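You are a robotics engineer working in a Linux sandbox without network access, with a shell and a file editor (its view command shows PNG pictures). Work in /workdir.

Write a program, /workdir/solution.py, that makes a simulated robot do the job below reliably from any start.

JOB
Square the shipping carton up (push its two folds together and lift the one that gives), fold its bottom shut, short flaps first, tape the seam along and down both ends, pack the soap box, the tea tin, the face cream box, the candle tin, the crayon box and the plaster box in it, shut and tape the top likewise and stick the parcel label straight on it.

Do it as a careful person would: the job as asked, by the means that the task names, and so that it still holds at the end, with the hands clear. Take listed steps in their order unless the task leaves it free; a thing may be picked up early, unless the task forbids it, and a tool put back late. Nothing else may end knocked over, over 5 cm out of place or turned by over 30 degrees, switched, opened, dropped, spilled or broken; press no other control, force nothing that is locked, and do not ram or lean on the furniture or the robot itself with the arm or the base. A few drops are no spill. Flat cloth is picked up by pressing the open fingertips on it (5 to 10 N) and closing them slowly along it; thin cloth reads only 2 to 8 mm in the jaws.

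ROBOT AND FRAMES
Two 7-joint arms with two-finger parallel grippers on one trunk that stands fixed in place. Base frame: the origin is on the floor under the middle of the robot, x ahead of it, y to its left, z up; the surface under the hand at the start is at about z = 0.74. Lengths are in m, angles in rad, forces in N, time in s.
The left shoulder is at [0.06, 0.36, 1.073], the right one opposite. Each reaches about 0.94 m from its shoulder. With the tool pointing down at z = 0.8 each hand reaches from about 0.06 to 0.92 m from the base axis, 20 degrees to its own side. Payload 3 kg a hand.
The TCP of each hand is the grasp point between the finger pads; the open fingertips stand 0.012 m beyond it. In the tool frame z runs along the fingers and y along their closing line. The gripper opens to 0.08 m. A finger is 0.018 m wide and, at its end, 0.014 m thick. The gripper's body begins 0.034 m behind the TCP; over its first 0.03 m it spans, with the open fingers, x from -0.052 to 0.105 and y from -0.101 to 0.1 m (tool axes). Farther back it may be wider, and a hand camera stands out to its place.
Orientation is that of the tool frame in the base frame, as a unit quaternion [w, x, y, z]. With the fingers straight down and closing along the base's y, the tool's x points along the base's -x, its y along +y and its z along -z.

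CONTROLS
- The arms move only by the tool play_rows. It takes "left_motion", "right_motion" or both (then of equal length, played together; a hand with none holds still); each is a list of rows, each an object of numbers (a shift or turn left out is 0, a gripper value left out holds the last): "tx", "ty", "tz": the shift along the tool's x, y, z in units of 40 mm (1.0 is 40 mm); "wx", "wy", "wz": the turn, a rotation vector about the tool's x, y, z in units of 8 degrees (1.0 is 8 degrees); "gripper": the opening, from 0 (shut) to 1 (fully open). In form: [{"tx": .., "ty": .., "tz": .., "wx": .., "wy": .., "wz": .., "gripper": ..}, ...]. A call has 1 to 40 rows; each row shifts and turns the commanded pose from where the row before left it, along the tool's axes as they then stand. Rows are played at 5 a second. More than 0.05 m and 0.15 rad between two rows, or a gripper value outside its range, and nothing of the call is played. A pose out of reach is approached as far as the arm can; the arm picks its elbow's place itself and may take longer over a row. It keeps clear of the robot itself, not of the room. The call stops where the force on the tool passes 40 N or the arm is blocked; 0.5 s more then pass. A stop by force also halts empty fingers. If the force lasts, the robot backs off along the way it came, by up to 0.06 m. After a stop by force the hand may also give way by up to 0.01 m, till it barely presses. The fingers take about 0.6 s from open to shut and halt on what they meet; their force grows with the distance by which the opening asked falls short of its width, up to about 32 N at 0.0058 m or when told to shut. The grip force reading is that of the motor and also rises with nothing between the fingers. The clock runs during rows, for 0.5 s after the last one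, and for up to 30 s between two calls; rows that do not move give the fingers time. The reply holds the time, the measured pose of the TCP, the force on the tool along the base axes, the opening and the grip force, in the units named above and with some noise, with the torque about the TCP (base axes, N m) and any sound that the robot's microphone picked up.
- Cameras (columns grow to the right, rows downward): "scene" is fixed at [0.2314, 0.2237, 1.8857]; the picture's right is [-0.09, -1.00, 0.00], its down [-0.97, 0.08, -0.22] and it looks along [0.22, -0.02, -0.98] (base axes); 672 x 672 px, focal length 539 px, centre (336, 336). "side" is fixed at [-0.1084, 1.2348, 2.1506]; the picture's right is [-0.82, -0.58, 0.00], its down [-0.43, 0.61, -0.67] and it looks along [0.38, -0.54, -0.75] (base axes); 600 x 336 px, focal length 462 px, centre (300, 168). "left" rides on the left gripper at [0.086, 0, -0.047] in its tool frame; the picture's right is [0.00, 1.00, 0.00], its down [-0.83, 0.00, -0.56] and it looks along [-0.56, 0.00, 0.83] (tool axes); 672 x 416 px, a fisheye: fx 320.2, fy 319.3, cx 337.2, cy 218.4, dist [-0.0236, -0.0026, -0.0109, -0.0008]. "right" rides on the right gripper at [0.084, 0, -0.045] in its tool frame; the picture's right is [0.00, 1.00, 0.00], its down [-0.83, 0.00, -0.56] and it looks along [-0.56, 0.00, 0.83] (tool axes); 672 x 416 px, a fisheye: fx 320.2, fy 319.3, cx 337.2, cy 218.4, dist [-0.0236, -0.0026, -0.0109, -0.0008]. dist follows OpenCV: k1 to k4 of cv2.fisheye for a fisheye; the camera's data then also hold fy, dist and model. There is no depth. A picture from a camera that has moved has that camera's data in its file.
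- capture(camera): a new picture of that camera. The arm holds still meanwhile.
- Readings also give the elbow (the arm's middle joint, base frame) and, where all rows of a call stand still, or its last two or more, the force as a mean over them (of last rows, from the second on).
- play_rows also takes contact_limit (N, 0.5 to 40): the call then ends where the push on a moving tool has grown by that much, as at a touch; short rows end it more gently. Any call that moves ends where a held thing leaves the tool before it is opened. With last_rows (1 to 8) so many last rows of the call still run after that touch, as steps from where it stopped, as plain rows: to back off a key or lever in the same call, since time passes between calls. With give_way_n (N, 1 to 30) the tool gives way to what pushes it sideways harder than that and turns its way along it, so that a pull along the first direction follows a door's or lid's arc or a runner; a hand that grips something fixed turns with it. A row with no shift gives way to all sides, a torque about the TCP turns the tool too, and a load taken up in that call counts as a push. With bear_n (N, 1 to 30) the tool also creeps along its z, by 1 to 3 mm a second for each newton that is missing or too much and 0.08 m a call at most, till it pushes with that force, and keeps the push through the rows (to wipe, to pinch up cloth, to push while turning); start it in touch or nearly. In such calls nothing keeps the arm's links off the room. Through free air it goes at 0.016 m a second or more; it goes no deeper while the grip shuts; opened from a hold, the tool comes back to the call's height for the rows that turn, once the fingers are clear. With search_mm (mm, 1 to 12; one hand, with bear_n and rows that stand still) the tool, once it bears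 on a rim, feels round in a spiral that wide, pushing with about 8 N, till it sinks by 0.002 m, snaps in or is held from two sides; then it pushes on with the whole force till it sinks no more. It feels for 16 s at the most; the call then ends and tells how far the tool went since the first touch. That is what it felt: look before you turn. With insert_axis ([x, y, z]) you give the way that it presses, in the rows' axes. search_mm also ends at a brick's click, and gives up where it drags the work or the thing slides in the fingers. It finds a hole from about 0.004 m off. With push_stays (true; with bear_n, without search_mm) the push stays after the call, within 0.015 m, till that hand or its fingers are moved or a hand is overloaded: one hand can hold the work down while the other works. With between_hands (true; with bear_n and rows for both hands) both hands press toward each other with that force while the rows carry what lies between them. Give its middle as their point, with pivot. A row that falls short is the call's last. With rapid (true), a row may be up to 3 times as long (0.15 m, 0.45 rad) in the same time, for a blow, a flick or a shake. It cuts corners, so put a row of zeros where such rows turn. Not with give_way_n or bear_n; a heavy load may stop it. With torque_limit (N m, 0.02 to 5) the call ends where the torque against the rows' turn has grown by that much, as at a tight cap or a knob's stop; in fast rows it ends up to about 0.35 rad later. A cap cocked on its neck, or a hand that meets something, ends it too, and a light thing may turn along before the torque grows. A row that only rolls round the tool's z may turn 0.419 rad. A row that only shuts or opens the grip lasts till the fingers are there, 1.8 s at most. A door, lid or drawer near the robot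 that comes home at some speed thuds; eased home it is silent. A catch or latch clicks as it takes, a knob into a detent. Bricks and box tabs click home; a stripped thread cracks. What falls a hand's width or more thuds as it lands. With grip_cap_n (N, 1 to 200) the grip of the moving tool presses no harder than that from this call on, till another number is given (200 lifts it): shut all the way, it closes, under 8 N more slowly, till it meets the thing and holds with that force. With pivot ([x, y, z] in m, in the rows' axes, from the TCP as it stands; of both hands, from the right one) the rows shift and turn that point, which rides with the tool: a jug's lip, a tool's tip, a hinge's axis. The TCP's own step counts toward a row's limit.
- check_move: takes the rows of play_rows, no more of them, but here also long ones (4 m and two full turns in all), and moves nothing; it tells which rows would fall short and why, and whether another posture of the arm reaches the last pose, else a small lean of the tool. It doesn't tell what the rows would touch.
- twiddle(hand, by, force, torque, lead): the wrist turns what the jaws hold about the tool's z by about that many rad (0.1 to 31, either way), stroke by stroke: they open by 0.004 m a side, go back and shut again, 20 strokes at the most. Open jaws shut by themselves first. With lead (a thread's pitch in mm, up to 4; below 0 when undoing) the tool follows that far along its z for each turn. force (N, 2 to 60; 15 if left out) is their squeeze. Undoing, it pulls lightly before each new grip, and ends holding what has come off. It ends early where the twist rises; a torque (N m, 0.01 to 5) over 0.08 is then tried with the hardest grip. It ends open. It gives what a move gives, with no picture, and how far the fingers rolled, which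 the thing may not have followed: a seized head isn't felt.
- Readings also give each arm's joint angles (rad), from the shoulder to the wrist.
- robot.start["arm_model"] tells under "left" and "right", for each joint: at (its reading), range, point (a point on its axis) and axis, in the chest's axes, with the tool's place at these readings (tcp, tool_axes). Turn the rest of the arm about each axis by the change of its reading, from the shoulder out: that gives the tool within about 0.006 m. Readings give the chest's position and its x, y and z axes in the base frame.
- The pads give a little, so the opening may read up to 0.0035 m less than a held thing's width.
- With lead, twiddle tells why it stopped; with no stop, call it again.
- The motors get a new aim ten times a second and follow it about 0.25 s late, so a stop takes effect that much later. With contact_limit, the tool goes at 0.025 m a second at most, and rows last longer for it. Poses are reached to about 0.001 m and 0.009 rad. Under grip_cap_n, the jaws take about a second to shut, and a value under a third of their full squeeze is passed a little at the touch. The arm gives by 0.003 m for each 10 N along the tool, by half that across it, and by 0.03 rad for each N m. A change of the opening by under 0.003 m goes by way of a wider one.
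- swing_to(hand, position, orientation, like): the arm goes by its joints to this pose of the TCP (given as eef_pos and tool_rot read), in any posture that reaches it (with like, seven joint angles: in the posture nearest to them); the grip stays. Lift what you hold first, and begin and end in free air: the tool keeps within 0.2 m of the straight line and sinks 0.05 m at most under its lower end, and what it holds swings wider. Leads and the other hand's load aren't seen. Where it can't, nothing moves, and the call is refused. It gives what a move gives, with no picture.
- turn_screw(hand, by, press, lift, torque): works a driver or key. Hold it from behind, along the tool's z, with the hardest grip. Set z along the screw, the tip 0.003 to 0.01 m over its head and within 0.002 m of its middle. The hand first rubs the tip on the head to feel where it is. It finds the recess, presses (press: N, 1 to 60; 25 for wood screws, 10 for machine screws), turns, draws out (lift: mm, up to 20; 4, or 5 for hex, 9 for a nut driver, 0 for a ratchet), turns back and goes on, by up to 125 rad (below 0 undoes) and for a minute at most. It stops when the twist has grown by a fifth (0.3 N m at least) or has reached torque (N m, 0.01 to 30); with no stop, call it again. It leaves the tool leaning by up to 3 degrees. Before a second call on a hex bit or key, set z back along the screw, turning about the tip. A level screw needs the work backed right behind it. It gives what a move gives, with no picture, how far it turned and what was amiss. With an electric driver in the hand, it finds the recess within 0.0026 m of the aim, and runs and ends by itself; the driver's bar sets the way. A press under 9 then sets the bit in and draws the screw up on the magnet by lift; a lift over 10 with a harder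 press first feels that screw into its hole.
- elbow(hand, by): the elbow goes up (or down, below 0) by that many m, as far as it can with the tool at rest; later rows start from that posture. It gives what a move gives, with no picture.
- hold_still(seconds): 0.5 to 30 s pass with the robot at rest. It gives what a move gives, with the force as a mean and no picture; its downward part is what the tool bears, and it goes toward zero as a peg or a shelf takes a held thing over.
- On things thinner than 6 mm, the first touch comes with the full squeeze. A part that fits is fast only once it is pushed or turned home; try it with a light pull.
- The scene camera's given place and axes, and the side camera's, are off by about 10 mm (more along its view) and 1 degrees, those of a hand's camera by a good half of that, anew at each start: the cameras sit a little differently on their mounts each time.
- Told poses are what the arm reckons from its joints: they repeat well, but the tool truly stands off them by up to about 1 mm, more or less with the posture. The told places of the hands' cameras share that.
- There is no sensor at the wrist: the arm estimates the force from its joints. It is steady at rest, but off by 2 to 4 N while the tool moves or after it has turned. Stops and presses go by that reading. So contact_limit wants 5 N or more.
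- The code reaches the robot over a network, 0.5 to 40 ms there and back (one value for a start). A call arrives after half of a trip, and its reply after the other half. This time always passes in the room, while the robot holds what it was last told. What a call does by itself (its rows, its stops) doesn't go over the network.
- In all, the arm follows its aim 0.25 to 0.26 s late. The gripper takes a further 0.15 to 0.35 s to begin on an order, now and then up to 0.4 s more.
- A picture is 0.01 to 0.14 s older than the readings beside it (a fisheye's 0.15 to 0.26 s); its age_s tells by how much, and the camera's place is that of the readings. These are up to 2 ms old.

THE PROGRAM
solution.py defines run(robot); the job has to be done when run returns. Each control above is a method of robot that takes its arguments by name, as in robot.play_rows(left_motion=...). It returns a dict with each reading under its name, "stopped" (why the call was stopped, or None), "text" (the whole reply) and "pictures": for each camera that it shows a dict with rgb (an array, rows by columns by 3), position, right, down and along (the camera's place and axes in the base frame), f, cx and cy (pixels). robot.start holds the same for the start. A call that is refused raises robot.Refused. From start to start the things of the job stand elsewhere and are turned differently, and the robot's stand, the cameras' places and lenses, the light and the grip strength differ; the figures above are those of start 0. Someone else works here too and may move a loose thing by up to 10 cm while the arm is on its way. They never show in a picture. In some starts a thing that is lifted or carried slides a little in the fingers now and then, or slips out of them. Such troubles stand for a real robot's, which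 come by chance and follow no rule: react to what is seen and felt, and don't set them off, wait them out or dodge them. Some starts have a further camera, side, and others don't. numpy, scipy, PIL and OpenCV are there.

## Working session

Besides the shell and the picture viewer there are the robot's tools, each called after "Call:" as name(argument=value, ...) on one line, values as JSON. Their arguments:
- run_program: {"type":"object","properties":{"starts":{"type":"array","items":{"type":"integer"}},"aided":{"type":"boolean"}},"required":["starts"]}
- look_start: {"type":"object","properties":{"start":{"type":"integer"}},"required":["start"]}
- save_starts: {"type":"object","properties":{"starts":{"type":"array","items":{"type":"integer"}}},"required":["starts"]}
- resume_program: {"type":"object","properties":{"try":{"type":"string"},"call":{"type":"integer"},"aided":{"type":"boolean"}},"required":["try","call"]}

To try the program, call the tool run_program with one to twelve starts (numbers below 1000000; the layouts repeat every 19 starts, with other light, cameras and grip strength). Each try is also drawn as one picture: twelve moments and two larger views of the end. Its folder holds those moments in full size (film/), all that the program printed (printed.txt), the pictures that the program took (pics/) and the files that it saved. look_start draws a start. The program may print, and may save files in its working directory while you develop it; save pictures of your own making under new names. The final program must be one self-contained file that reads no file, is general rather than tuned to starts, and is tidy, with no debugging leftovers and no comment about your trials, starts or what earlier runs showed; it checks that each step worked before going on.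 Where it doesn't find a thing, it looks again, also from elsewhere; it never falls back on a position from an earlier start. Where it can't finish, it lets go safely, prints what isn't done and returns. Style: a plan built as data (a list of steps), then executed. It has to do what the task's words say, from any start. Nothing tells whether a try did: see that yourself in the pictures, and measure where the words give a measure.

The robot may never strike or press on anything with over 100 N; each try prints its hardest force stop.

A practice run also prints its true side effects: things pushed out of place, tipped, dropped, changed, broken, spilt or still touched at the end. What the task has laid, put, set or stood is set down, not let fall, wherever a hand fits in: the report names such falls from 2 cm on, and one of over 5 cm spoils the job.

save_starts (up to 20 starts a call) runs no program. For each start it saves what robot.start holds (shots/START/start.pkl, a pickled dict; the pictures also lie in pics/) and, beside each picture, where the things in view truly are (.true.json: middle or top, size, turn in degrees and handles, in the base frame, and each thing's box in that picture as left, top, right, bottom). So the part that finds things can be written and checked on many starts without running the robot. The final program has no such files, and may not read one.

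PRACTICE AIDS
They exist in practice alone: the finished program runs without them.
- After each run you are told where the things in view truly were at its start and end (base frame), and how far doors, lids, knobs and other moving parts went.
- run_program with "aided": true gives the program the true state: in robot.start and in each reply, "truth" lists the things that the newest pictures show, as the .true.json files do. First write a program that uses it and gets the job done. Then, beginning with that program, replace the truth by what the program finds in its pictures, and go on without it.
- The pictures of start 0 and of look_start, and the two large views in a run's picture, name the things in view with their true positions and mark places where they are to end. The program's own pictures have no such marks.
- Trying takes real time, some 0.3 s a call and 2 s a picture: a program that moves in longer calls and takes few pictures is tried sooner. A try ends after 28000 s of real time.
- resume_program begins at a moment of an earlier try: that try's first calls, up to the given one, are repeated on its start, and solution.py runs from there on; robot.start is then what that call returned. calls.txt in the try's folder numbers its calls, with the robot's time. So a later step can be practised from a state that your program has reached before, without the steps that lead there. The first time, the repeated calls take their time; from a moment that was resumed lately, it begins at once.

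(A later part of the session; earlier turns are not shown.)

```bash
cd /workdir; cat src/e_room.py src/f_job.py; cat dev/wrap.py dev/x1.py
```

```text
def furniture(table):
    """The rack at the table's right end and the shelf over its far side."""
    return {"rack": [Box(table, (-1, -TABLE_WIDTH - 0.02, -0.7), (0.8, -2, 1.3))],
            "shelf": [Box(table, (0.58, 1, 0.56), (1, -2, 0.9))]}


def tray_boxes(tray):
    return [Box(shift(z=TABLE - tray[2, 3]) @ tray, (-0.162, -0.097, 0), (0.162, 0.097, 0.016)),
            Box(shift(z=TABLE - tray[2, 3]) @ tray, (-0.14, -0.08, 0), (0.14, 0.08, 0.046))]


def leaflet_boxes(leaflet):
    return [Box(leaflet @ turn(Y, 20), (0, -0.215, 0), (0.03, 0.215, 0.283))]


def gun_boxes(gun):
    return [Box(gun, (-0.06, -0.012, -0.029), (0.08, 0.012, 0.018)),
            Box(gun, (0.076, -0.03, -0.029), (0.184, 0.08, 0.029)),
            Box(gun, (0.17, -0.046, -0.029), (0.248, 0, 0.029))]


def feeder_boxes(label):
    return [Box(label, (-0.034, -0.06, TABLE - FEEDER_TOP), (0.085, 0.06, 0))]


# ---------------------------------------------------------------------------- the hands' poses
# Each is given in the frame of the thing worked on; side is -1 or 1 along the axis in question.


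def fingertip(point, facing, x=0.0, y=0.0):
    """The pose that has the spot (x, y) of the plane through the fingertips' ends at point."""
    return pose(point) @ facing @ shift(-x, -y, -TIP)


def lifted(frame, by):
    return shift(z=by) @ frame


def stop_pose(press):
    """The left hand, with the edges of its fingertips against the lower layer of the left fold."""
    return fingertip((press - LENGTH / 2, 0, 0.0028), turn(Y, -10) @ DOWN, x=-FINGER_WIDTH / 2)


def raise_pose(angle, under, press=None):
    """The right hand, when the short walls stand at angle.

    The outer finger pushes and lifts the right fold, with its tip this far under the crease;
    the inner fingertip bears on the top once that is over 0.0104.  On the way up the left wall
    meets the left hand's body, which shifts the carton to the right.
    """
    slide = np.interp(angle, (55, 90), (0, 0.021))
    if press is None:
        press = np.interp(angle, (2, 8, 20, 40, 88, 100), (0.004, 0.011, 0.009, 0.005, 0.005, 0.002))
    beyond = max(CARD * sin(angle) - 0.001, 0) * (under > CARD) - under * min(cos(angle), 0) / sin(angle)
    point = (LENGTH / 2 + slide + WIDTH * cos(angle) + beyond - press, 0, CARD + WIDTH * sin(angle) - under)
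    return fingertip(point, turn(Y, 10) @ axes(-Z, -Y), y=-OPEN / 2)


def squeeze_pose(side, half, swing):
    """Open fingertips on a wall; both hands swing about the x axis to tumble the carton."""
    facing = turn(X, swing) @ turn(Y, 40 * side) @ axes(-Z, side * X)
    return fingertip(side * half * X, facing, x=-FINGER_WIDTH / 2)


def flap_point(flaps, side, angle, radius, outside=0.0):
    """A point on the middle line of a flap that is folded inward by angle."""
    out = side * flaps.out
    return (out * (flaps.hinge - radius * sin(angle) + outside * cos(angle))
            + Z * (flaps.height + radius * cos(angle) + outside * sin(angle)))


def tuck_pose(side, angle):
    """An open hand whose inner finger folds a short flap."""
    radius = np.interp(angle, (0, 60, 90, 135), (0.05, 0.04, 0.032, 0.04))
    finger = OPEN / 2 + np.interp(angle, (85, 100), (FINGER, 0))
    return fingertip(flap_point(SHORT, side, angle, radius, CARD / 2) + side * finger * X + 0.026 * Y, axes(-Z, -Y))


def spread_pose(flaps, side, angle):
    """An open hand whose inner finger draws a flap outward."""
    point = flap_point(flaps, side, angle, 0.06, -CARD / 2) + side * flaps.out * OPEN / 2
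    return fingertip(point, axes(-Z, flaps.out - X - Y))


def pin_pose():
    """The left hand, leaning away, with a finger on the end of each short flap."""
    return fingertip((0, -0.01, -0.002), turn(X, -35) @ axes(-Z, -Y), x=-FINGER_WIDTH / 2)


def push_pose(angle):
    """The shut right hand, leaning, on the edge and at last on the face of the near long flap."""
    radius = np.interp(angle, (45, 90), (LONG.length - 0.001, 0.06))
    lower = np.interp(angle, (45, 60), (0, FINGER - 0.001))
    return fingertip(flap_point(LONG, -1, angle, radius - lower, CARD / 2) + 0.066 * X,
                     turn(X, 45) @ axes(-Z, X), y=-lower)


def hold_pose(angle):
    """The open left hand folds the far long flap with one finger, and ends with one on each flap."""
    finger = 0.03 + np.interp(angle, (75, 90), (FINGER, FINGER / 2))
    return fingertip(flap_point(LONG, 1, angle, 0.05, CARD / 2) + finger * Y - 0.06 * X, DOWN)


def brace_pose():
    """The left hand, leaning away, on the far flap beside the tape's track."""
    return fingertip((0, 0.072, CARD / 2), turn(X, -40) @ axes(-Z, Y), x=FINGER_WIDTH / 2)


GUN_GRIP = shift(0.045, 0, 0.010) @ turn(Y, -35) @ axes(-Z, X)
GUN_BALLS = np.array(beads((-0.045, 0, 0), (0.06, 0, 0), 0.02) + beads((0.18, -0.01, 0), ROLLER, 0.026)
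                     + [(*point, 0.028) for point in disc(ROLL * (1, 1, 0), 0.03)[::6]])


def gun_pose(x, z, lean, part=ROLLER):
    """The upright gun with this part at (x, 0, z), leaning toward -x, the way it runs."""
    return shift(x, 0, z) @ turn(Y, -lean) @ axes(-Y, -Z) @ pose(-part)


def look_pose(target, bearing, slope, distance):
    """The hand whose camera faces along bearing and slope, and has the target above its fingers."""
    facing = turn(Z, bearing) @ turn(Y, slope - 64) @ DOWN
    eye = target - distance * vec(cos(bearing) * cos(slope), sin(bearing) * cos(slope), -sin(slope))
    return pose(eye) @ facing @ shift(-0.085, 0, 0.046)


# ============================================================ dev only
import builtins, pickle, time, traceback, base64, zlib
np.set_printoptions(suppress=True, linewidth=200, precision=4)
def print(*a, **k):
    with open('log.txt', 'a') as f: builtins.print(*a, file=f, **k)
def xyyaw(f): return f"({f[0,3]:.4f},{f[1,3]:.4f},{f[2,3]:.4f},{yaw_of(f):.1f})"
class Spy:
    """logs every call"""
    def __init__(self, robot, n=0):
        self._r, self.start, self.Refused = robot, robot.start, robot.Refused
        self.truth = {e['name']: e for e in robot.start.get('truth') or []}; self.last = robot.start; self.n = n
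    def state(self):
        T = {n.replace('shipping carton', 'C'): e for n, e in self.truth.items()}
        s = ' '.join(f"{''.join(w[0] for w in n.split()[1:])}={e['now']:.0f}" for n, e in sorted(T.items()) if 'now' in e and abs(e['now']) > .5)
        c = T.get('C')
        return s + (f" C{c['centre']} {c['yaw']:.0f}/{c['tilt']}" if c else '')
    def __getattr__(self, name):
        def call(**kw):
            r = getattr(self._r, name)(**kw); self.n += 1
            if r.get('truth'): self.truth = {e['name']: e for e in r['truth']}
            if name == 'capture': return r
            self.last = r
            hs = [h for h in HANDS if h + '_motion' in kw or kw.get('hand') == h] or HANDS
            rows = max([len(v) for k, v in kw.items() if k.endswith('_motion')] or [0])
            f = lambda v, n: ','.join(f'{x:.{n}f}' for x in v)
            print(f"  #{self.n} {name[:4]}{rows or ''} t={r['t']:.1f}", *[f"{h[0].upper()}({f(r[h + '_eef_pos'], 3)}) F({f(r[h + '_force'], 0)}) o{r[h + '_opening'] * 1000:.0f}" for h in hs], '|', self.state(),
                  *[l for l in r['text'].split('\n') if l.startswith('heard')], ('STOP ' + r['stopped'][:110]) if r['stopped'] else '')
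            return r
        return call
def room_from(table, tray, leaflet, gun, label):
    return {"table": [Box(table, (0, 0.6, -0.1), (0.8, -TABLE_WIDTH, 0))], **furniture(table), "tray": tray_boxes(tray), "leaflet": leaflet_boxes(leaflet), "gun": gun_boxes(gun), "feeder": feeder_boxes(label)}

def true_flat(r):
    T = r.truth; c = T.get('shipping carton inside'); 
    if 'shipping carton' in T: C = vec(*T['shipping carton']['centre'][:2]); yaw = T['shipping carton']['yaw']
    else: yaw = c['yaw']; C = vec(*c['top'][:2]) + vec(-sin(yaw), cos(yaw)) * 0.0445
    if 'shipping carton back wall' in T:
        e = vec(*T['shipping carton back wall']['pivot'][:2]) - C; yaw = math.degrees(math.atan2(e[1], e[0]))
    return level(*C, TABLE, yaw)
def x_label(r, g, f, rho=35, beta=25):
    L = f['label']
    def rep(tag):
        print(tag, r.truth.get('parcel label')); g.wait(); r.capture(camera='left'); r.capture(camera='right'); print(tag, r.truth.get('parcel label'))
    def H(L): return L @ shift(-.039) @ turn(Y, rho) @ shift(-.009) @ turn(Z, -beta) @ shift(-.003) @ axes(X, Y)
    P = H(L)
    g.reach(left=look_pose(L[:3, 3] + (-.04, 0, 0), -110, 22, .28), right=[shift(-.04, 0, .06) @ P, shift(-.04) @ P, P], jaws={'right': .036})
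    g.go(right=[shift(-.04) @ P])
    g.go(right=P, speed=.08); rep('at')
    g.jaws('right', 0); rep('shut')
    P = g.aim['right']
    for k in (.02, .06, .11):
        g.go(right=shift(-k * .6, 0, k * .6) @ P, speed=.06); rep(f'pull {k}')
    B = f['flat'] @ shift(.17, -.09, .0125) @ turn(Z, 180)
    g.reach(left=look_pose(B[:3, 3] + (0, 0, .02), -70, 25, .28), right=[lifted(H(B), .15), lifted(H(B), .06)]); rep('over')
    g.go(right=lifted(H(B), .09), speed=.08); rep('low')
    g.go(right=lifted(H(B), .05), speed=.08); rep('low')
    g.go(right=lifted(H(B), .035), speed=.08); rep('low')
def x_drag(r, g, f):
    F = true_flat(r); print(xyyaw(F), xyyaw(f['flat']))
    T = level(.45, .2, TABLE, -75); grip = fingertip((.085, 0, FLAT_TOP), turn(Z, 45) @ DOWN)
    g.reach(left=lifted(F @ grip, .06), right=shift(.4, -.2, 1.05) @ DOWN)
    g.go(left=lifted(F @ grip, .005)); g.go(left=lifted(F @ grip, -.008), speed=.03)
    g.go(left=lifted(T @ grip, -.008), speed=.08, spin=25)
    g.rise('left'); print(xyyaw(true_flat(r)), xyyaw(T))
    x_square(r, g, f)
def x_square(r, g, f):
    F = true_flat(r); print(xyyaw(F), xyyaw(f['flat']))
    arc = lambda a, b: [F @ raise_pose(t, np.interp(t, (20, 80, 92), (.007, .0104, .0135))) for t in sweep(a, b, 5)]
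    L0, R0 = F @ stop_pose(-.01), F @ raise_pose(2, .0005, -.01)
    g.reach(left=[lifted(L0, .06), L0], right=[lifted(R0, .06), R0] + arc(8, 135), jaws={'left': .03, 'right': .08})
    g.wait(); r.capture(camera='left'); r.capture(camera='right')
    g.go(left=L0, right=R0, speed=.1)
    g.go(left=F @ stop_pose(.008), right=F @ raise_pose(2, .0005), speed=.025)
    for a in ((5, 8), (12, 16, 20), (25, 30, 35, 40)): g.go(right=[F @ raise_pose(t, .0005) for t in a], speed=.04)
    g.wait(1); g.go(right=[F @ raise_pose(30, .001, -.002), F @ raise_pose(20, .003, -.008), F @ raise_pose(12, .007, -.012)], speed=.08)
    prev = 12
    for a in (20, 40, 55, 70, 80, 90):
        g.go(right=arc(prev, a), speed=.08); prev = a
    r.capture(camera='scene')
    g.go(left=[F @ shift(-.02, 0, .01) @ stop_pose(0), F @ shift(-.08, 0, .06) @ stop_pose(0), F @ shift(-.2, 0, .2) @ stop_pose(0)])
    for a in (100, 115, 135):
        g.go(right=arc(prev, a)[1:], speed=.08); prev = a
    g.wait(4)
    g.go(right=arc(135, 85), speed=.12)
    g.go(right=F @ shift(.02, 0, .05) @ raise_pose(85, 0)); g.wait(1)
    print(inv(F) @ true_flat(r))
def long_rows(start, path):
    rows = []
    for goal in path:
        step = inv(start) @ goal; start = goal
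        rows.append(dict(zip(("tx", "ty", "tz", "wx", "wy", "wz"), np.r_[step[:3, 3] / 0.04, Rotation.from_matrix(step[:3, :3]).as_rotvec(True) / 8].tolist())))
    return rows
def x_gun(r, g, f):
    G = lifted(f['gun'] @ GUN_GRIP, .1)
    g.reach(right=G, left=shift(.4, .6, 1.1) @ DOWN); print(g.joints('right'))
    A=((.15, .05, -33), (.14, -.065, -33), (.13, .01, -33), (.07, .01, -25), (.02, .01, -10), (-.03, .01, 10), (-.08, .01, 30), (-.12, .01, 50), (-.13, 0, 53),(-.13, -.078, 53))
    for Rr in (.46,.52,.58,.62):
      for rim in (UPRIGHT_RIM,UPTURNED_RIM):
        for d in (-65,-58,-50,-40,-30):
            az=48; C=level(.06+Rr*cos(az),-.36+Rr*sin(az),rim,az+d)
            rows = long_rows(G, [C@gun_pose(*a)@GUN_GRIP for a in A])
            try: a = r._r.check_move(right_motion=rows); print(Rr, round(rim, 2), d, a['text'].replace('\n', ' ').replace('right hand would fall short', '')[:70])
            except Exception as e: print(Rr, rim, d, e)
    print(a.keys())
def run(robot):
    r = Spy(robot); g = Rig(r); s, f = known(r); print(s)
    g.room = room_from(*[f[k] for k in 'table tray leaflet gun label'.split()])
    try: {6: x_label, 8: lambda *a: x_label(*a, 50, 0), 18: x_drag, 4: x_square, 12: x_gun}[s](r, g, f)
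    except Exception: print(traceback.format_exc())
```

```bash
cd /workdir; cat dev/lib0.py dev/e7.py dev/e8.py dev/e9.py dev/e10.py dev/e11.py dev/e12.py dev/e16.py
```

```text
import math
import time
import cv2
import numpy as np
from scipy.spatial.transform import Rotation as Rot

TABLE = 0.74
X, Y, Z = np.eye(3)
HANDS = ("left", "right")
A = lambda *v: np.array(v, float)
rad = math.radians

def unit(v):
    v = np.asarray(v, float)
    return v / np.linalg.norm(v)

def turn(axis, deg):
    return Rot.from_rotvec(unit(axis) * rad(deg)).as_matrix()

def frame(z, x):
    z = unit(z); x = unit(np.asarray(x, float) - z * np.dot(x, z))
    return np.column_stack([x, np.cross(z, x), z])

def pose(p, R=np.eye(3)):
    T = np.eye(4); T[:3, :3] = R; T[:3, 3] = p
    return T

inv = np.linalg.inv
DOWN = frame(-Z, -X)

def between(a, b, s):
    w = Rot.from_matrix(a[:3, :3].T @ b[:3, :3]).as_rotvec()
    return pose(a[:3, 3] + s * (b[:3, 3] - a[:3, 3]), a[:3, :3] @ Rot.from_rotvec(w * s).as_matrix())

def gap(a, b):
    return np.linalg.norm(a[:3, 3] - b[:3, 3]), Rot.from_matrix(a[:3, :3].T @ b[:3, :3]).magnitude()

def row(a, b):
    d = inv(a) @ b
    v = np.r_[d[:3, 3] / 0.04, Rot.from_matrix(d[:3, :3]).as_rotvec() / rad(8)]
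    return dict(zip(("tx", "ty", "tz", "wx", "wy", "wz"), map(float, v)))

STRICT = True
class Halt(Exception): pass
def run(robot):
    try: main(robot)
    except Halt: pass

class Rig:
    def __init__(self, robot):
        self.robot = robot
        self.last = robot.start
        self.aim = {h: self.at(h) for h in HANDS}
    def at(self, h):
        w, x, y, z = self.last[h + "_tool_rot"]
        return pose(self.last[h + "_eef_pos"], Rot.from_quat([x, y, z, w]).as_matrix())
    def force(self, h):
        return np.array(self.last[h + "_force"])
    def joints(self, h):
        return np.array(self.last[h + "_joint angles"])
    def move(self, left=None, right=None, speed=0.2, spin=0.65, grip=None, **kw):
        ways = {h: ([w] if isinstance(w, np.ndarray) else list(w)) for h, w in (("left", left), ("right", right)) if w is not None}
        n = max(len(w) for w in ways.values())
        cur = {h: self.aim[h] for h in ways}
        steps = []
        for i in range(n):
            nxt = {h: w[min(i, len(w) - 1)] for h, w in ways.items()}
            k = max(1, max(math.ceil(max(gap(cur[h], nxt[h])[0] / (speed * .2), gap(cur[h], nxt[h])[1] / (spin * .2)) - 1e-6) for h in ways))
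            steps += [{h: between(cur[h], nxt[h], (j + 1) / k) for h in ways} for j in range(k)]
            cur = nxt
        for i in range(0, len(steps), 40):
            rows = {h: [] for h in ways}
            for s in steps[i:i + 40]:
                for h in ways:
                    r = row(self.aim[h], s[h])
                    if grip is not None and h in grip: r["gripper"] = grip[h] / 0.08
                    rows[h].append(r); self.aim[h] = s[h]
            self.last = self.robot.play_rows(**{h + "_motion": r for h, r in rows.items()}, **kw)
            if self.last["stopped"]:
                print("STOP", self.last["stopped"])
                for h in ways: self.aim[h] = self.at(h)
                if STRICT and not kw: self.say(); truth(self); self.shot('side'); raise Halt
                return False
        return True
    def grip(self, h, w, **kw):
        self.last = self.robot.play_rows(**{h + "_motion": [{"gripper": w / .08}]}, **kw)
        return self.last[h + "_opening"]
    def swing(self, h, T, like=None):
        x, y, z, w = Rot.from_matrix(T[:3, :3]).as_quat()
        kw = {} if like is None else {"like": [float(v) for v in like]}
        self.last = self.robot.swing_to(hand=h, position=T[:3, 3].tolist(), orientation=[w, x, y, z], **kw)
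        self.aim[h] = self.at(h)
    def still(self, s=0.5):
        self.last = self.robot.hold_still(seconds=s)
    def shot(self, cam):
        r = self.robot.capture(camera=cam)
        self.last = dict(self.last, truth=r.get("truth"))
        return r["pictures"][cam]
    def say(self, tag=""):
        for h in HANDS:
            g = gap(self.at(h), self.aim[h])
            print(f"{tag} t={self.last['t']:.1f} {h[0]} p={np.round(self.at(h)[:3,3],4)} err={g[0]*1000:.1f}mm/{math.degrees(g[1]):.1f} F={np.round(self.force(h),1)} op={self.last[h+'_opening']} q={np.round(self.joints(h),2)}")

CAM = pose([0.085, 0, -0.046], np.column_stack([[0, 1, 0], [-0.829, 0, -0.559], [-0.559, 0, 0.829]]))
def look_pose(eye, target, down):
    z = unit(np.asarray(target, float) - eye)
    d = unit(np.asarray(down, float) - z * np.dot(down, z))
    T = pose(eye, np.column_stack([np.cross(d, z), d, z])) @ inv(CAM)
    return pose(T[:3, 3], Rot.from_matrix(T[:3, :3]).as_matrix())

def truth(g, tag='', full=False):
    T = {e['name'].replace('shipping carton', 'C'): e for e in g.last.get('truth') or []}
    s = ' '.join(f"{''.join(w[0] for w in n.split()[1:])}={e['now']:g}" for n, e in sorted(T.items()) if 'now' in e)
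    c = T.get('C') or T.get('C inside')
    c = c and (c.get('centre', c.get('top')), c['yaw'], c.get('tilt'))
    print(f"{tag} t={g.last['t']:.1f} | {s} | {c} | FL={np.round(g.force('left'),1)} FR={np.round(g.force('right'),1)}", *[l for l in g.last['text'].split('\n') if 'sound' in l or 'heard' in l])
    return T
np.set_printoptions(suppress=True, linewidth=200)
import builtins
def print(*a, **k):
    with open('log.txt', 'a') as f: builtins.print(*a, file=f, **k)

def flat_pose(g):
    T = {e['name']: e for e in g.last['truth']}
    c = T['shipping carton inside']; e = turn(Z, c['yaw']) @ X
    if 'shipping carton' in T: C = A(*T['shipping carton']['centre'][:2], TABLE)
    else: C = A(*c['top'][:2], TABLE) + np.cross(Z, e) * 0.0445
    if 'shipping carton back wall' in T: e = unit(A(*T['shipping carton back wall']['pivot'][:2], TABLE) - C)
    return C, e

def wall(g):
    T = {e['name'][16:]: e for e in g.last['truth']}
    for n in ('left wall', 'right wall'):
        if n in T: return T[n]['now']
    return 180 - T['back wall']['now']
def shift(T, v): return pose(v) @ T

def thing(g, name):
    for e in g.last.get('truth') or []:
        if e['name'] == name: return e
def side(e, sg, s, phi=0, beta=50):
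    d = turn(e, phi) @ -Z
    z = -sg * e * math.cos(rad(beta)) + d * math.sin(rad(beta))
    return pose(sg * e * s, frame(z, sg * e)) @ pose([.009, 0, -.012])
def both(g, f, args, **kw):
    return g.move(left=[f(-1, *np.atleast_1d(a)) for a in args], right=[f(1, *np.atleast_1d(a)) for a in args], **kw)
GRIP = pose([.045, 0, -.016], DOWN)
def gun(p, t, lam):
    u = -Z * math.cos(rad(lam)) - t * math.sin(rad(lam)); v = -t * math.cos(rad(lam)) + Z * math.sin(rad(lam))
    return pose(p, np.column_stack([u, v, np.cross(u, v)])) @ pose([-.235, .033, 0]) @ GRIP
def run(robot):
    g = Rig(robot); truth(g, 'start')
    C = A(.546, .28, TABLE); e = -Y; n = np.cross(Z, e); a = rad(wall(g))
    c = C + Z * .002 + .085 * (e * math.cos(a) + Z * math.sin(a))
    # close-ups of the right hand
    P = A(.5, -.05, 1.12)
    g.move(right=shift(g.aim['right'], Z * .1))
    g.move(right=pose(P, DOWN), left=look_pose(A(.48, .2, 1.17), A(.48, -.05, 1.17), Z)); g.say(); g.shot('left')
    g.move(right=pose(P, turn(Z, 90) @ DOWN)); g.say(); g.shot('left')
    g.move(right=pose(P + A(0, .03, .05), frame(Y, -X))); g.say(); g.shot('left')
    g.move(right=pose(P, DOWN), left=pose([.45, .5, 1.1], DOWN))
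    def side(sg, s, phi, beta=50):
        d = turn(e, phi) @ -Z
        z = -sg * e * math.cos(rad(beta)) + d * math.sin(rad(beta))
        return pose(sg * e * s, frame(z, sg * e)) @ pose([.009, 0, -.012])
    def both(c, s, phi): return dict(left=shift(side(-1, s, phi), c), right=shift(side(1, s, phi), c))
    c1 = c + Z * .01
    g.move(**both(c1 + Z * .15, .15, 45), grip={'left': .05, 'right': .05}); g.say()
    g.move(**both(c1, .14, 45)); g.say(); truth(g, 'beside')
    g.move(**both(c1, .121, 45), speed=.03); truth(g, 'touch')
    g.move(**both(c1, .115, 45), speed=.03); truth(g, 'squeeze'); g.shot('side')
    way = [both(c1 + Z * .09, .115, 45)] + [both(c1 + Z * .09, .115, p) for p in np.linspace(45, -45, 13)[1:]]
    g.move(left=[w['left'] for w in way], right=[w['right'] for w in way]); truth(g, 'turned'); g.say()
    c2 = A(c1[0], c1[1], TABLE + .137)
    g.move(**both(c2, .115, -45), speed=.06); truth(g, 'down'); g.shot('side')
    g.move(**both(c2, .15, -45), speed=.03); T = truth(g, 'free')
    g.move(**both(c2 + Z * .15, .2, 0)); T = truth(g, 'free'); g.shot('side'); g.shot('scene')
    for t in g.last['truth']: print(t)
def run(robot):
    g = Rig(robot); truth(g, 'start')
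    c = A(.539, .266, .923); e = turn(Z, -89) @ X; n = np.cross(Z, e)
    R = frame(-Z, -n)
    def P(sg, a, r=.042, back=0):
        d = Z * math.cos(rad(a)) - sg * e * math.sin(rad(a)); o = sg * e * math.cos(rad(a)) + Z * math.sin(rad(a))
        p = c + sg * e * (.122 + back) + d * r + o * .002
        return pose(p + sg * e * (.054 if a <= 90 else .04) + Z * .012, R)
    def arc(a, b, **k):
        al = np.linspace(a, b, int(abs(a - b) / 10) + 2)[1:]
        r = lambda a: np.interp(a, [0, 60, 90, 135], [.05, .04, .032, .04])
        g.move(left=[P(-1, t, r(t)) for t in al], right=[P(1, t, r(t)) for t in al], speed=.1); truth(g, f'arc {b}')
    g.swing('right', shift(P(1, 0, back=.03), Z * .1), like=[.9, .3, 0, 1.7, 0, 1.2, .9]); g.say()
    g.move(left=P(-1, 0, .05, .01), right=P(1, 0, .05, .01), grip={'left': .08, 'right': .08}); g.say(); truth(g)
    prev = 0
    for a in (20, 45, 0, 70, 90, 70, 50, 30, 10, 90, 'w', 70, 50, 30, 10, 90, 110, 130, 110, 90, 60, 30):
        if a == 'w':
            for i in range(3): g.still(1.5); truth(g, 'hold')
        else: arc(prev, a); prev = a
    g.shot('side')
def run(robot):
    g = Rig(robot); truth(g, 'start')
    c = A(.539, .266, .923); e = turn(Z, -89) @ X; n = np.cross(Z, e)
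    R = frame(-Z, -n)
    def P(sg, a, back=0, up=0):
        r = np.interp(a, [0, 60, 90, 135], [.05, .04, .032, .04])
        d = Z * math.cos(rad(a)) - sg * e * math.sin(rad(a)); o = sg * e * math.cos(rad(a)) + Z * math.sin(rad(a))
        p = c + sg * e * (.122 + back) + d * r + o * .002
        return pose(p + sg * e * (.054 if a <= 90 else .04) + Z * (.012 + up), R)
    g.swing('right', P(1, 0, .03, .1), like=[.9, .3, 0, 1.7, 0, 1.2, .9])
    both(g, P, [(0, .015, .06), (0, .015)], grip={'left': .08, 'right': .08}); truth(g)
    both(g, P, np.linspace(0, 130, 11), speed=.1); g.still(1); truth(g, 'in')
    both(g, P, [110, 90, 70, (70, 0, .1)]); truth(g, 'out')
    pin = pose(c - n * .087 + Z * .07, frame(-Z, e))
    g.move(left=shift(pin, Z * .05), right=pose([.55, -.15, 1.1], DOWN), grip={'left': .03, 'right': .05})
    g.move(left=pin); print(g.grip('left', 0, grip_cap_n=200))
    c1 = A(.58, .12, .927)
    g.move(left=[pose(c + (c1 - c) * A(s, s, 0), turn(Z, -91 * s)) @ pose(-c) @ pin for s in np.linspace(0, 1, 14)[1:]]); truth(g, 'turned')
    g.grip('left', .05); truth(g, 'free')
    T = thing(g, 'shipping carton inside'); print(T)
    c = A(*T['top'][:2], .927)
    def Q(sg, a, back=0, up=0):
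        r = np.interp(a, [0, 60, 90], [.06, .045, .04])
        d = Z * math.cos(rad(a)) + sg * Y * math.sin(rad(a)); o = -sg * Y * math.cos(rad(a)) + Z * math.sin(rad(a))
        return shift(side(-Y, sg, .087 + back, 0, 55), c + d * r + o * .002 + Z * up)
    g.move(left=shift(g.aim['left'], Z * .05))
    both(g, Q, [(0, .03, .06), (0, .015)]); g.say()
    both(g, Q, np.linspace(0, 40, 5), speed=.1); truth(g, 'long')
    both(g, Q, [50, 60, 70], speed=.1); truth(g, 'long')
    both(g, Q, [80, 90, 95], speed=.1); truth(g, 'long'); g.still(1); g.say(); g.shot('side')
    both(g, Q, [70, 50, 35, (35, .02, .06)]); truth(g, 'long free')
    H = pose(c - X * .06 + Z * .014, DOWN)
    G = pose([.598, -.175, .769]) @ GRIP
    g.move(left=shift(H, Z * .08), right=shift(G, Z * .15), grip={'left': .06, 'right': .04})
    g.move(left=shift(H, Z * .004), right=G, speed=.08); truth(g, 'hold')
    g.move(left=shift(H, Z * -.002), speed=.03); truth(g, 'hold')
    g.move(left=shift(H, Z * -.007), speed=.03); truth(g, 'hold'); g.say()
    print(g.grip('right', 0)); print(thing(g, 'blue tape gun'))
    g.move(right=shift(G, Z * .12)); print(thing(g, 'blue tape gun')); g.shot('right')
    S = gun(c + X * (.124 + .012 + .02) - Z * .05, -X, 0)
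    g.move(right=[shift(S, A(-.05, -.2, .15)), shift(S, Z * .12), S]); g.say(); print(thing(g, 'blue tape gun'), (S @ inv(GRIP))[:3, 3]); g.shot('right'); g.shot('side'); g.shot('scene'); g.shot('left')
def main(robot):
    g = Rig(robot); truth(g, 'start')
    c = A(.582, .12, .927)
    def Q(sg, a, back=0, up=0):
        dx = -.058 if sg > 0 else .01
        r = np.interp(a, [0, 10, 45, 45.01, 90], [.085, .084, .084, .071, .045])
        d = Z * math.cos(rad(a)) + sg * Y * math.sin(rad(a)); o = -sg * Y * math.cos(rad(a)) + Z * math.sin(rad(a))
        return pose(c - sg * Y * (.087 + back) + d * r + o * .002 + Z * up + X * dx, turn(X, 45 * sg) @ DOWN) @ pose([0, sg * .013 * (a > 45), -.012])
    K = pose(c - Y * .01 - Z * .002, turn(X, -35) @ frame(-Z, -Y)) @ pose([.009, 0, -.012])
    g.move(left=shift(g.aim['left'], Z * .06))
    g.move(left=shift(K, Z * .11 - Y * .01), right=Q(1, 0, .04, .06), grip={'left': .08, 'right': 0}); g.say()
    g.move(left=[shift(K, Z * .03 - Y * .01), K], right=Q(1, 0, .012, .012), speed=.1); g.say(); truth(g, 'pinned'); g.shot('side')
    for b in ((0, 5, 10), (15, 20), (30, 40, 45)):
        g.move(right=[Q(1, a) for a in b], speed=.08); truth(g, 'long')
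    g.say(); g.shot('side')
    g.move(left=[shift(K, Z * .03 + Y * .01), shift(K, Z * .12 + Y * .03)]); truth(g, 'left off')
    g.move(left=[Q(-1, 0, .04, .06), Q(-1, 0, .012, .012)], grip={'left': 0}); g.move(right=[Q(1, a) for a in (50, 60, 70, 80, 92)], speed=.08); truth(g, 'right flat')
    for b in ((0, 5, 10), (20, 30, 40, 50), (60, 70, 80, 92)):
        g.move(left=[Q(-1, a) for a in b], speed=.08); truth(g, 'long')
    g.still(1); g.say(); g.shot('side')
    g.move(left=shift(g.aim['left'], Z * .1), right=shift(g.aim['right'], Z * .1), speed=.08); truth(g, 'long free')
    H = pose(c - X * .06 + Z * .014, DOWN)
    G = pose([.504, -.192, .769]) @ GRIP
    g.move(left=shift(g.aim['left'], Z * .02), right=shift(G, Z * .25), grip={'left': .06, 'right': .04})
    g.move(left=shift(H, Z * .08), right=shift(G, Z * .08))
    g.move(left=shift(H, Z * .004), right=shift(G, Z * .002), speed=.08); truth(g, 'hold')
    g.move(left=shift(H, Z * -.002), right=G, speed=.03); truth(g, 'hold')
    g.move(left=shift(H, Z * -.006), speed=.03); truth(g, 'hold'); g.say()
    print(g.grip('right', 0)); print(thing(g, 'blue tape gun'))
    g.move(right=shift(G, Z * .12)); print(thing(g, 'blue tape gun')); g.shot('right')
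    S = gun(c + X * (.124 + .012 + .02) - Z * .05, -X, 0)
    g.move(right=[shift(S, A(-.05, -.2, .15)), shift(S, Z * .12), S]); g.say(); print(thing(g, 'blue tape gun'), (S @ inv(GRIP))[:3, 3]); g.shot('right'); g.shot('side'); g.shot('scene'); g.shot('left')
GRIP = pose([.045, 0, -.016], turn(Y, -3) @ DOWN)
def main(robot):
    g = Rig(robot); truth(g, 'start')
    g.aim['left'] = pose([.522, .12, .935], DOWN)
    g.aim['right'] = pose([.771, .136, 1.067], frame(Y, Z))
    c = A(.582, .106, .929); t = turn(Z, 173) @ X
    def P(s, h, lam=0): return gun(c + t * s + Z * h, t, lam)
    def rep(tag):
        truth(g, tag); e = thing(g, 'blue tape gun')
        print('    roller', np.round(((g.at('right') @ inv(GRIP) @ A(.235, -.033, 0, 1))[:3] - c) @ np.column_stack([t, np.cross(Z, t), Z]), 4), 'M', g.last['right_torque'], e and (e['centre'], e['tilt']), [x for x in g.last['truth'] if 'tape' in x['name'] and 'gun' not in x['name']])
    g.move(right=P(-.146, -.05)); rep('near')
    for s in (-.138, -.134, -.130):
        g.move(right=P(s, -.05), speed=.03); rep(f'wall {s}')
    g.shot('side')
    for h in (-.035, -.02, 0):
        g.move(right=P(-.130, h), speed=.05); rep(f'up {h}')
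    g.move(right=[P(-.127, .006, -5), P(-.122, .009, -12)], speed=.05); rep('corner')
    g.move(right=P(-.10, .008, -25), speed=.06); rep('top')
    for s in (-.08, -.05, -.02):
        g.move(right=P(s, .008, -25), speed=.06); rep(f'top {s}')
    g.say(); g.shot('side'); g.shot('scene')
    g.move(left=shift(g.aim['left'], Z * .06), speed=.06); rep('left up')
    g.move(left=look_pose(c + A(.02, .2, .15), c + A(.06, 0, 0), Z)); rep('look'); g.shot('left')
GRIP = pose([.045, 0, -.016], turn(Y, -3) @ DOWN)
def main(robot):
    g = Rig(robot); truth(g, 'start')
    c = A(.582, .106, .929); t = turn(Z, 173) @ X; r = np.cross(Z, t)
    def P(s, h, lam=0): return gun(c + t * s + Z * h, t, lam)
    def B(s, h, lam): return P(s, h, lam) @ inv(GRIP) @ pose([.235 - .2255, -.033 + .006, 0]) @ GRIP
    g.aim['right'] = P(-.02, .008, -25)
    def rep(tag):
        truth(g, tag); e = thing(g, 'blue tape gun')
        print('    roller', np.round(((g.at('right') @ inv(GRIP) @ A(.235, -.033, 0, 1))[:3] - c) @ np.column_stack([t, r, Z]), 4), 'M', g.last['right_torque'], e and (e['centre'], e['tilt']))
    H = shift(side(r, -1, .065, 0, 45), c) @ pose([-.018, 0, 0])
    g.move(left=[shift(H, Z * .04), shift(H, Z * -.004)], grip={'left': .08}); rep('hold'); g.say()
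    g.move(right=[P(-.02 + .138 * k, .008, -25 + 75 * k) for k in np.linspace(0, 1, 19)[1:]], speed=.15); rep('end')
    g.move(right=[P(.126, .007, 55), P(.131, .0, 58)], speed=.05); rep('corner')
    for h in (-.025, -.055):
        g.move(right=P(.132, h, 58), speed=.05); rep(f'down {h}')
    g.say(); g.shot('side')
    for lam in (45, 38, 31, 24):
        g.move(right=B(.120, -.032, lam), speed=.05, spin=.3); rep(f'cut {lam}')
    g.move(right=B(.120, -.04, 24), speed=.05); rep('push')
    g.move(right=B(.16, -.04, 30), speed=.05); rep('away'); g.shot('side')
    g.move(left=shift(H, Z * .08))
    g.move(left=look_pose(c + A(-.2, .2, .08), c + A(-.13, 0, -.03), Z)); rep('look'); g.shot('left')
    g.move(left=[shift(H, Z * .12 + Y * .1), look_pose(c + A(.22, .16, .09), c + A(.12, 0, -.03), Z)]); rep('look'); g.shot('left')
GRIP = pose([.045, 0, -.016], turn(Y, -3) @ DOWN)
def main(robot):
    g = Rig(robot); truth(g, 'start')
    g.aim['left'] = pose([.522, .12, .935], DOWN)
    g.aim['right'] = pose([.771, .136, 1.067], frame(Y, Z))
    c = A(.582, .106, .929); t = turn(Z, 173) @ X; r = np.cross(Z, t)
    def P(s, h, lam=0): return gun(c + t * s + Z * h, t, lam)
    def B(s, h, lam): return P(s, h, lam) @ inv(GRIP) @ pose([.235 - .2255, -.033 + .006, 0]) @ GRIP
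    def rep(tag):
        truth(g, tag)
        print('    roller', np.round(((g.at('right') @ inv(GRIP) @ A(.235, -.033, 0, 1))[:3] - c) @ np.column_stack([t, r, Z]), 4))
        return 'snap' in g.last['text']
    g.aim['right'] = P(-.02, .008, -25); g.aim['left'] = g.at('left')
    H = shift(side(r, -1, .065, 0, 45), c) @ pose([-.018, 0, 0])
    g.move(left=[shift(H, Z * .04), shift(H, Z * -.004)], grip={'left': .08}); rep('hold')
    g.move(right=P(.118, .008, 0), speed=.1); rep('end')
    g.move(right=P(.1235 + .075, .012, 8), speed=.06); rep('air')
    K = A(.1235, 0)
    for phi in (20, 35, 44, 48, 52, 56, 60, 64):
        d = A(math.cos(rad(phi)), -math.sin(rad(phi))); n = A(-d[1], d[0])
        g.move(right=P(*(K + d * (.075 + phi * .00005) + n * .012), 8), speed=.06)
        if rep(f'arc {phi}'): break
    g.move(left=shift(H, Z * .08))
    g.move(left=look_pose(c + A(-.2, .22, .05), c + A(-.13, 0, -.03), Z)); g.still(.5); rep('look'); g.shot('left')
    g.move(right=shift(g.aim['right'], Z * .02 + t * .03)); rep('away'); g.still(.5); g.shot('left')
    g.move(right=shift(g.aim['right'], Z * .1 + t * .02)); rep('away'); g.still(2); g.shot('left')
```

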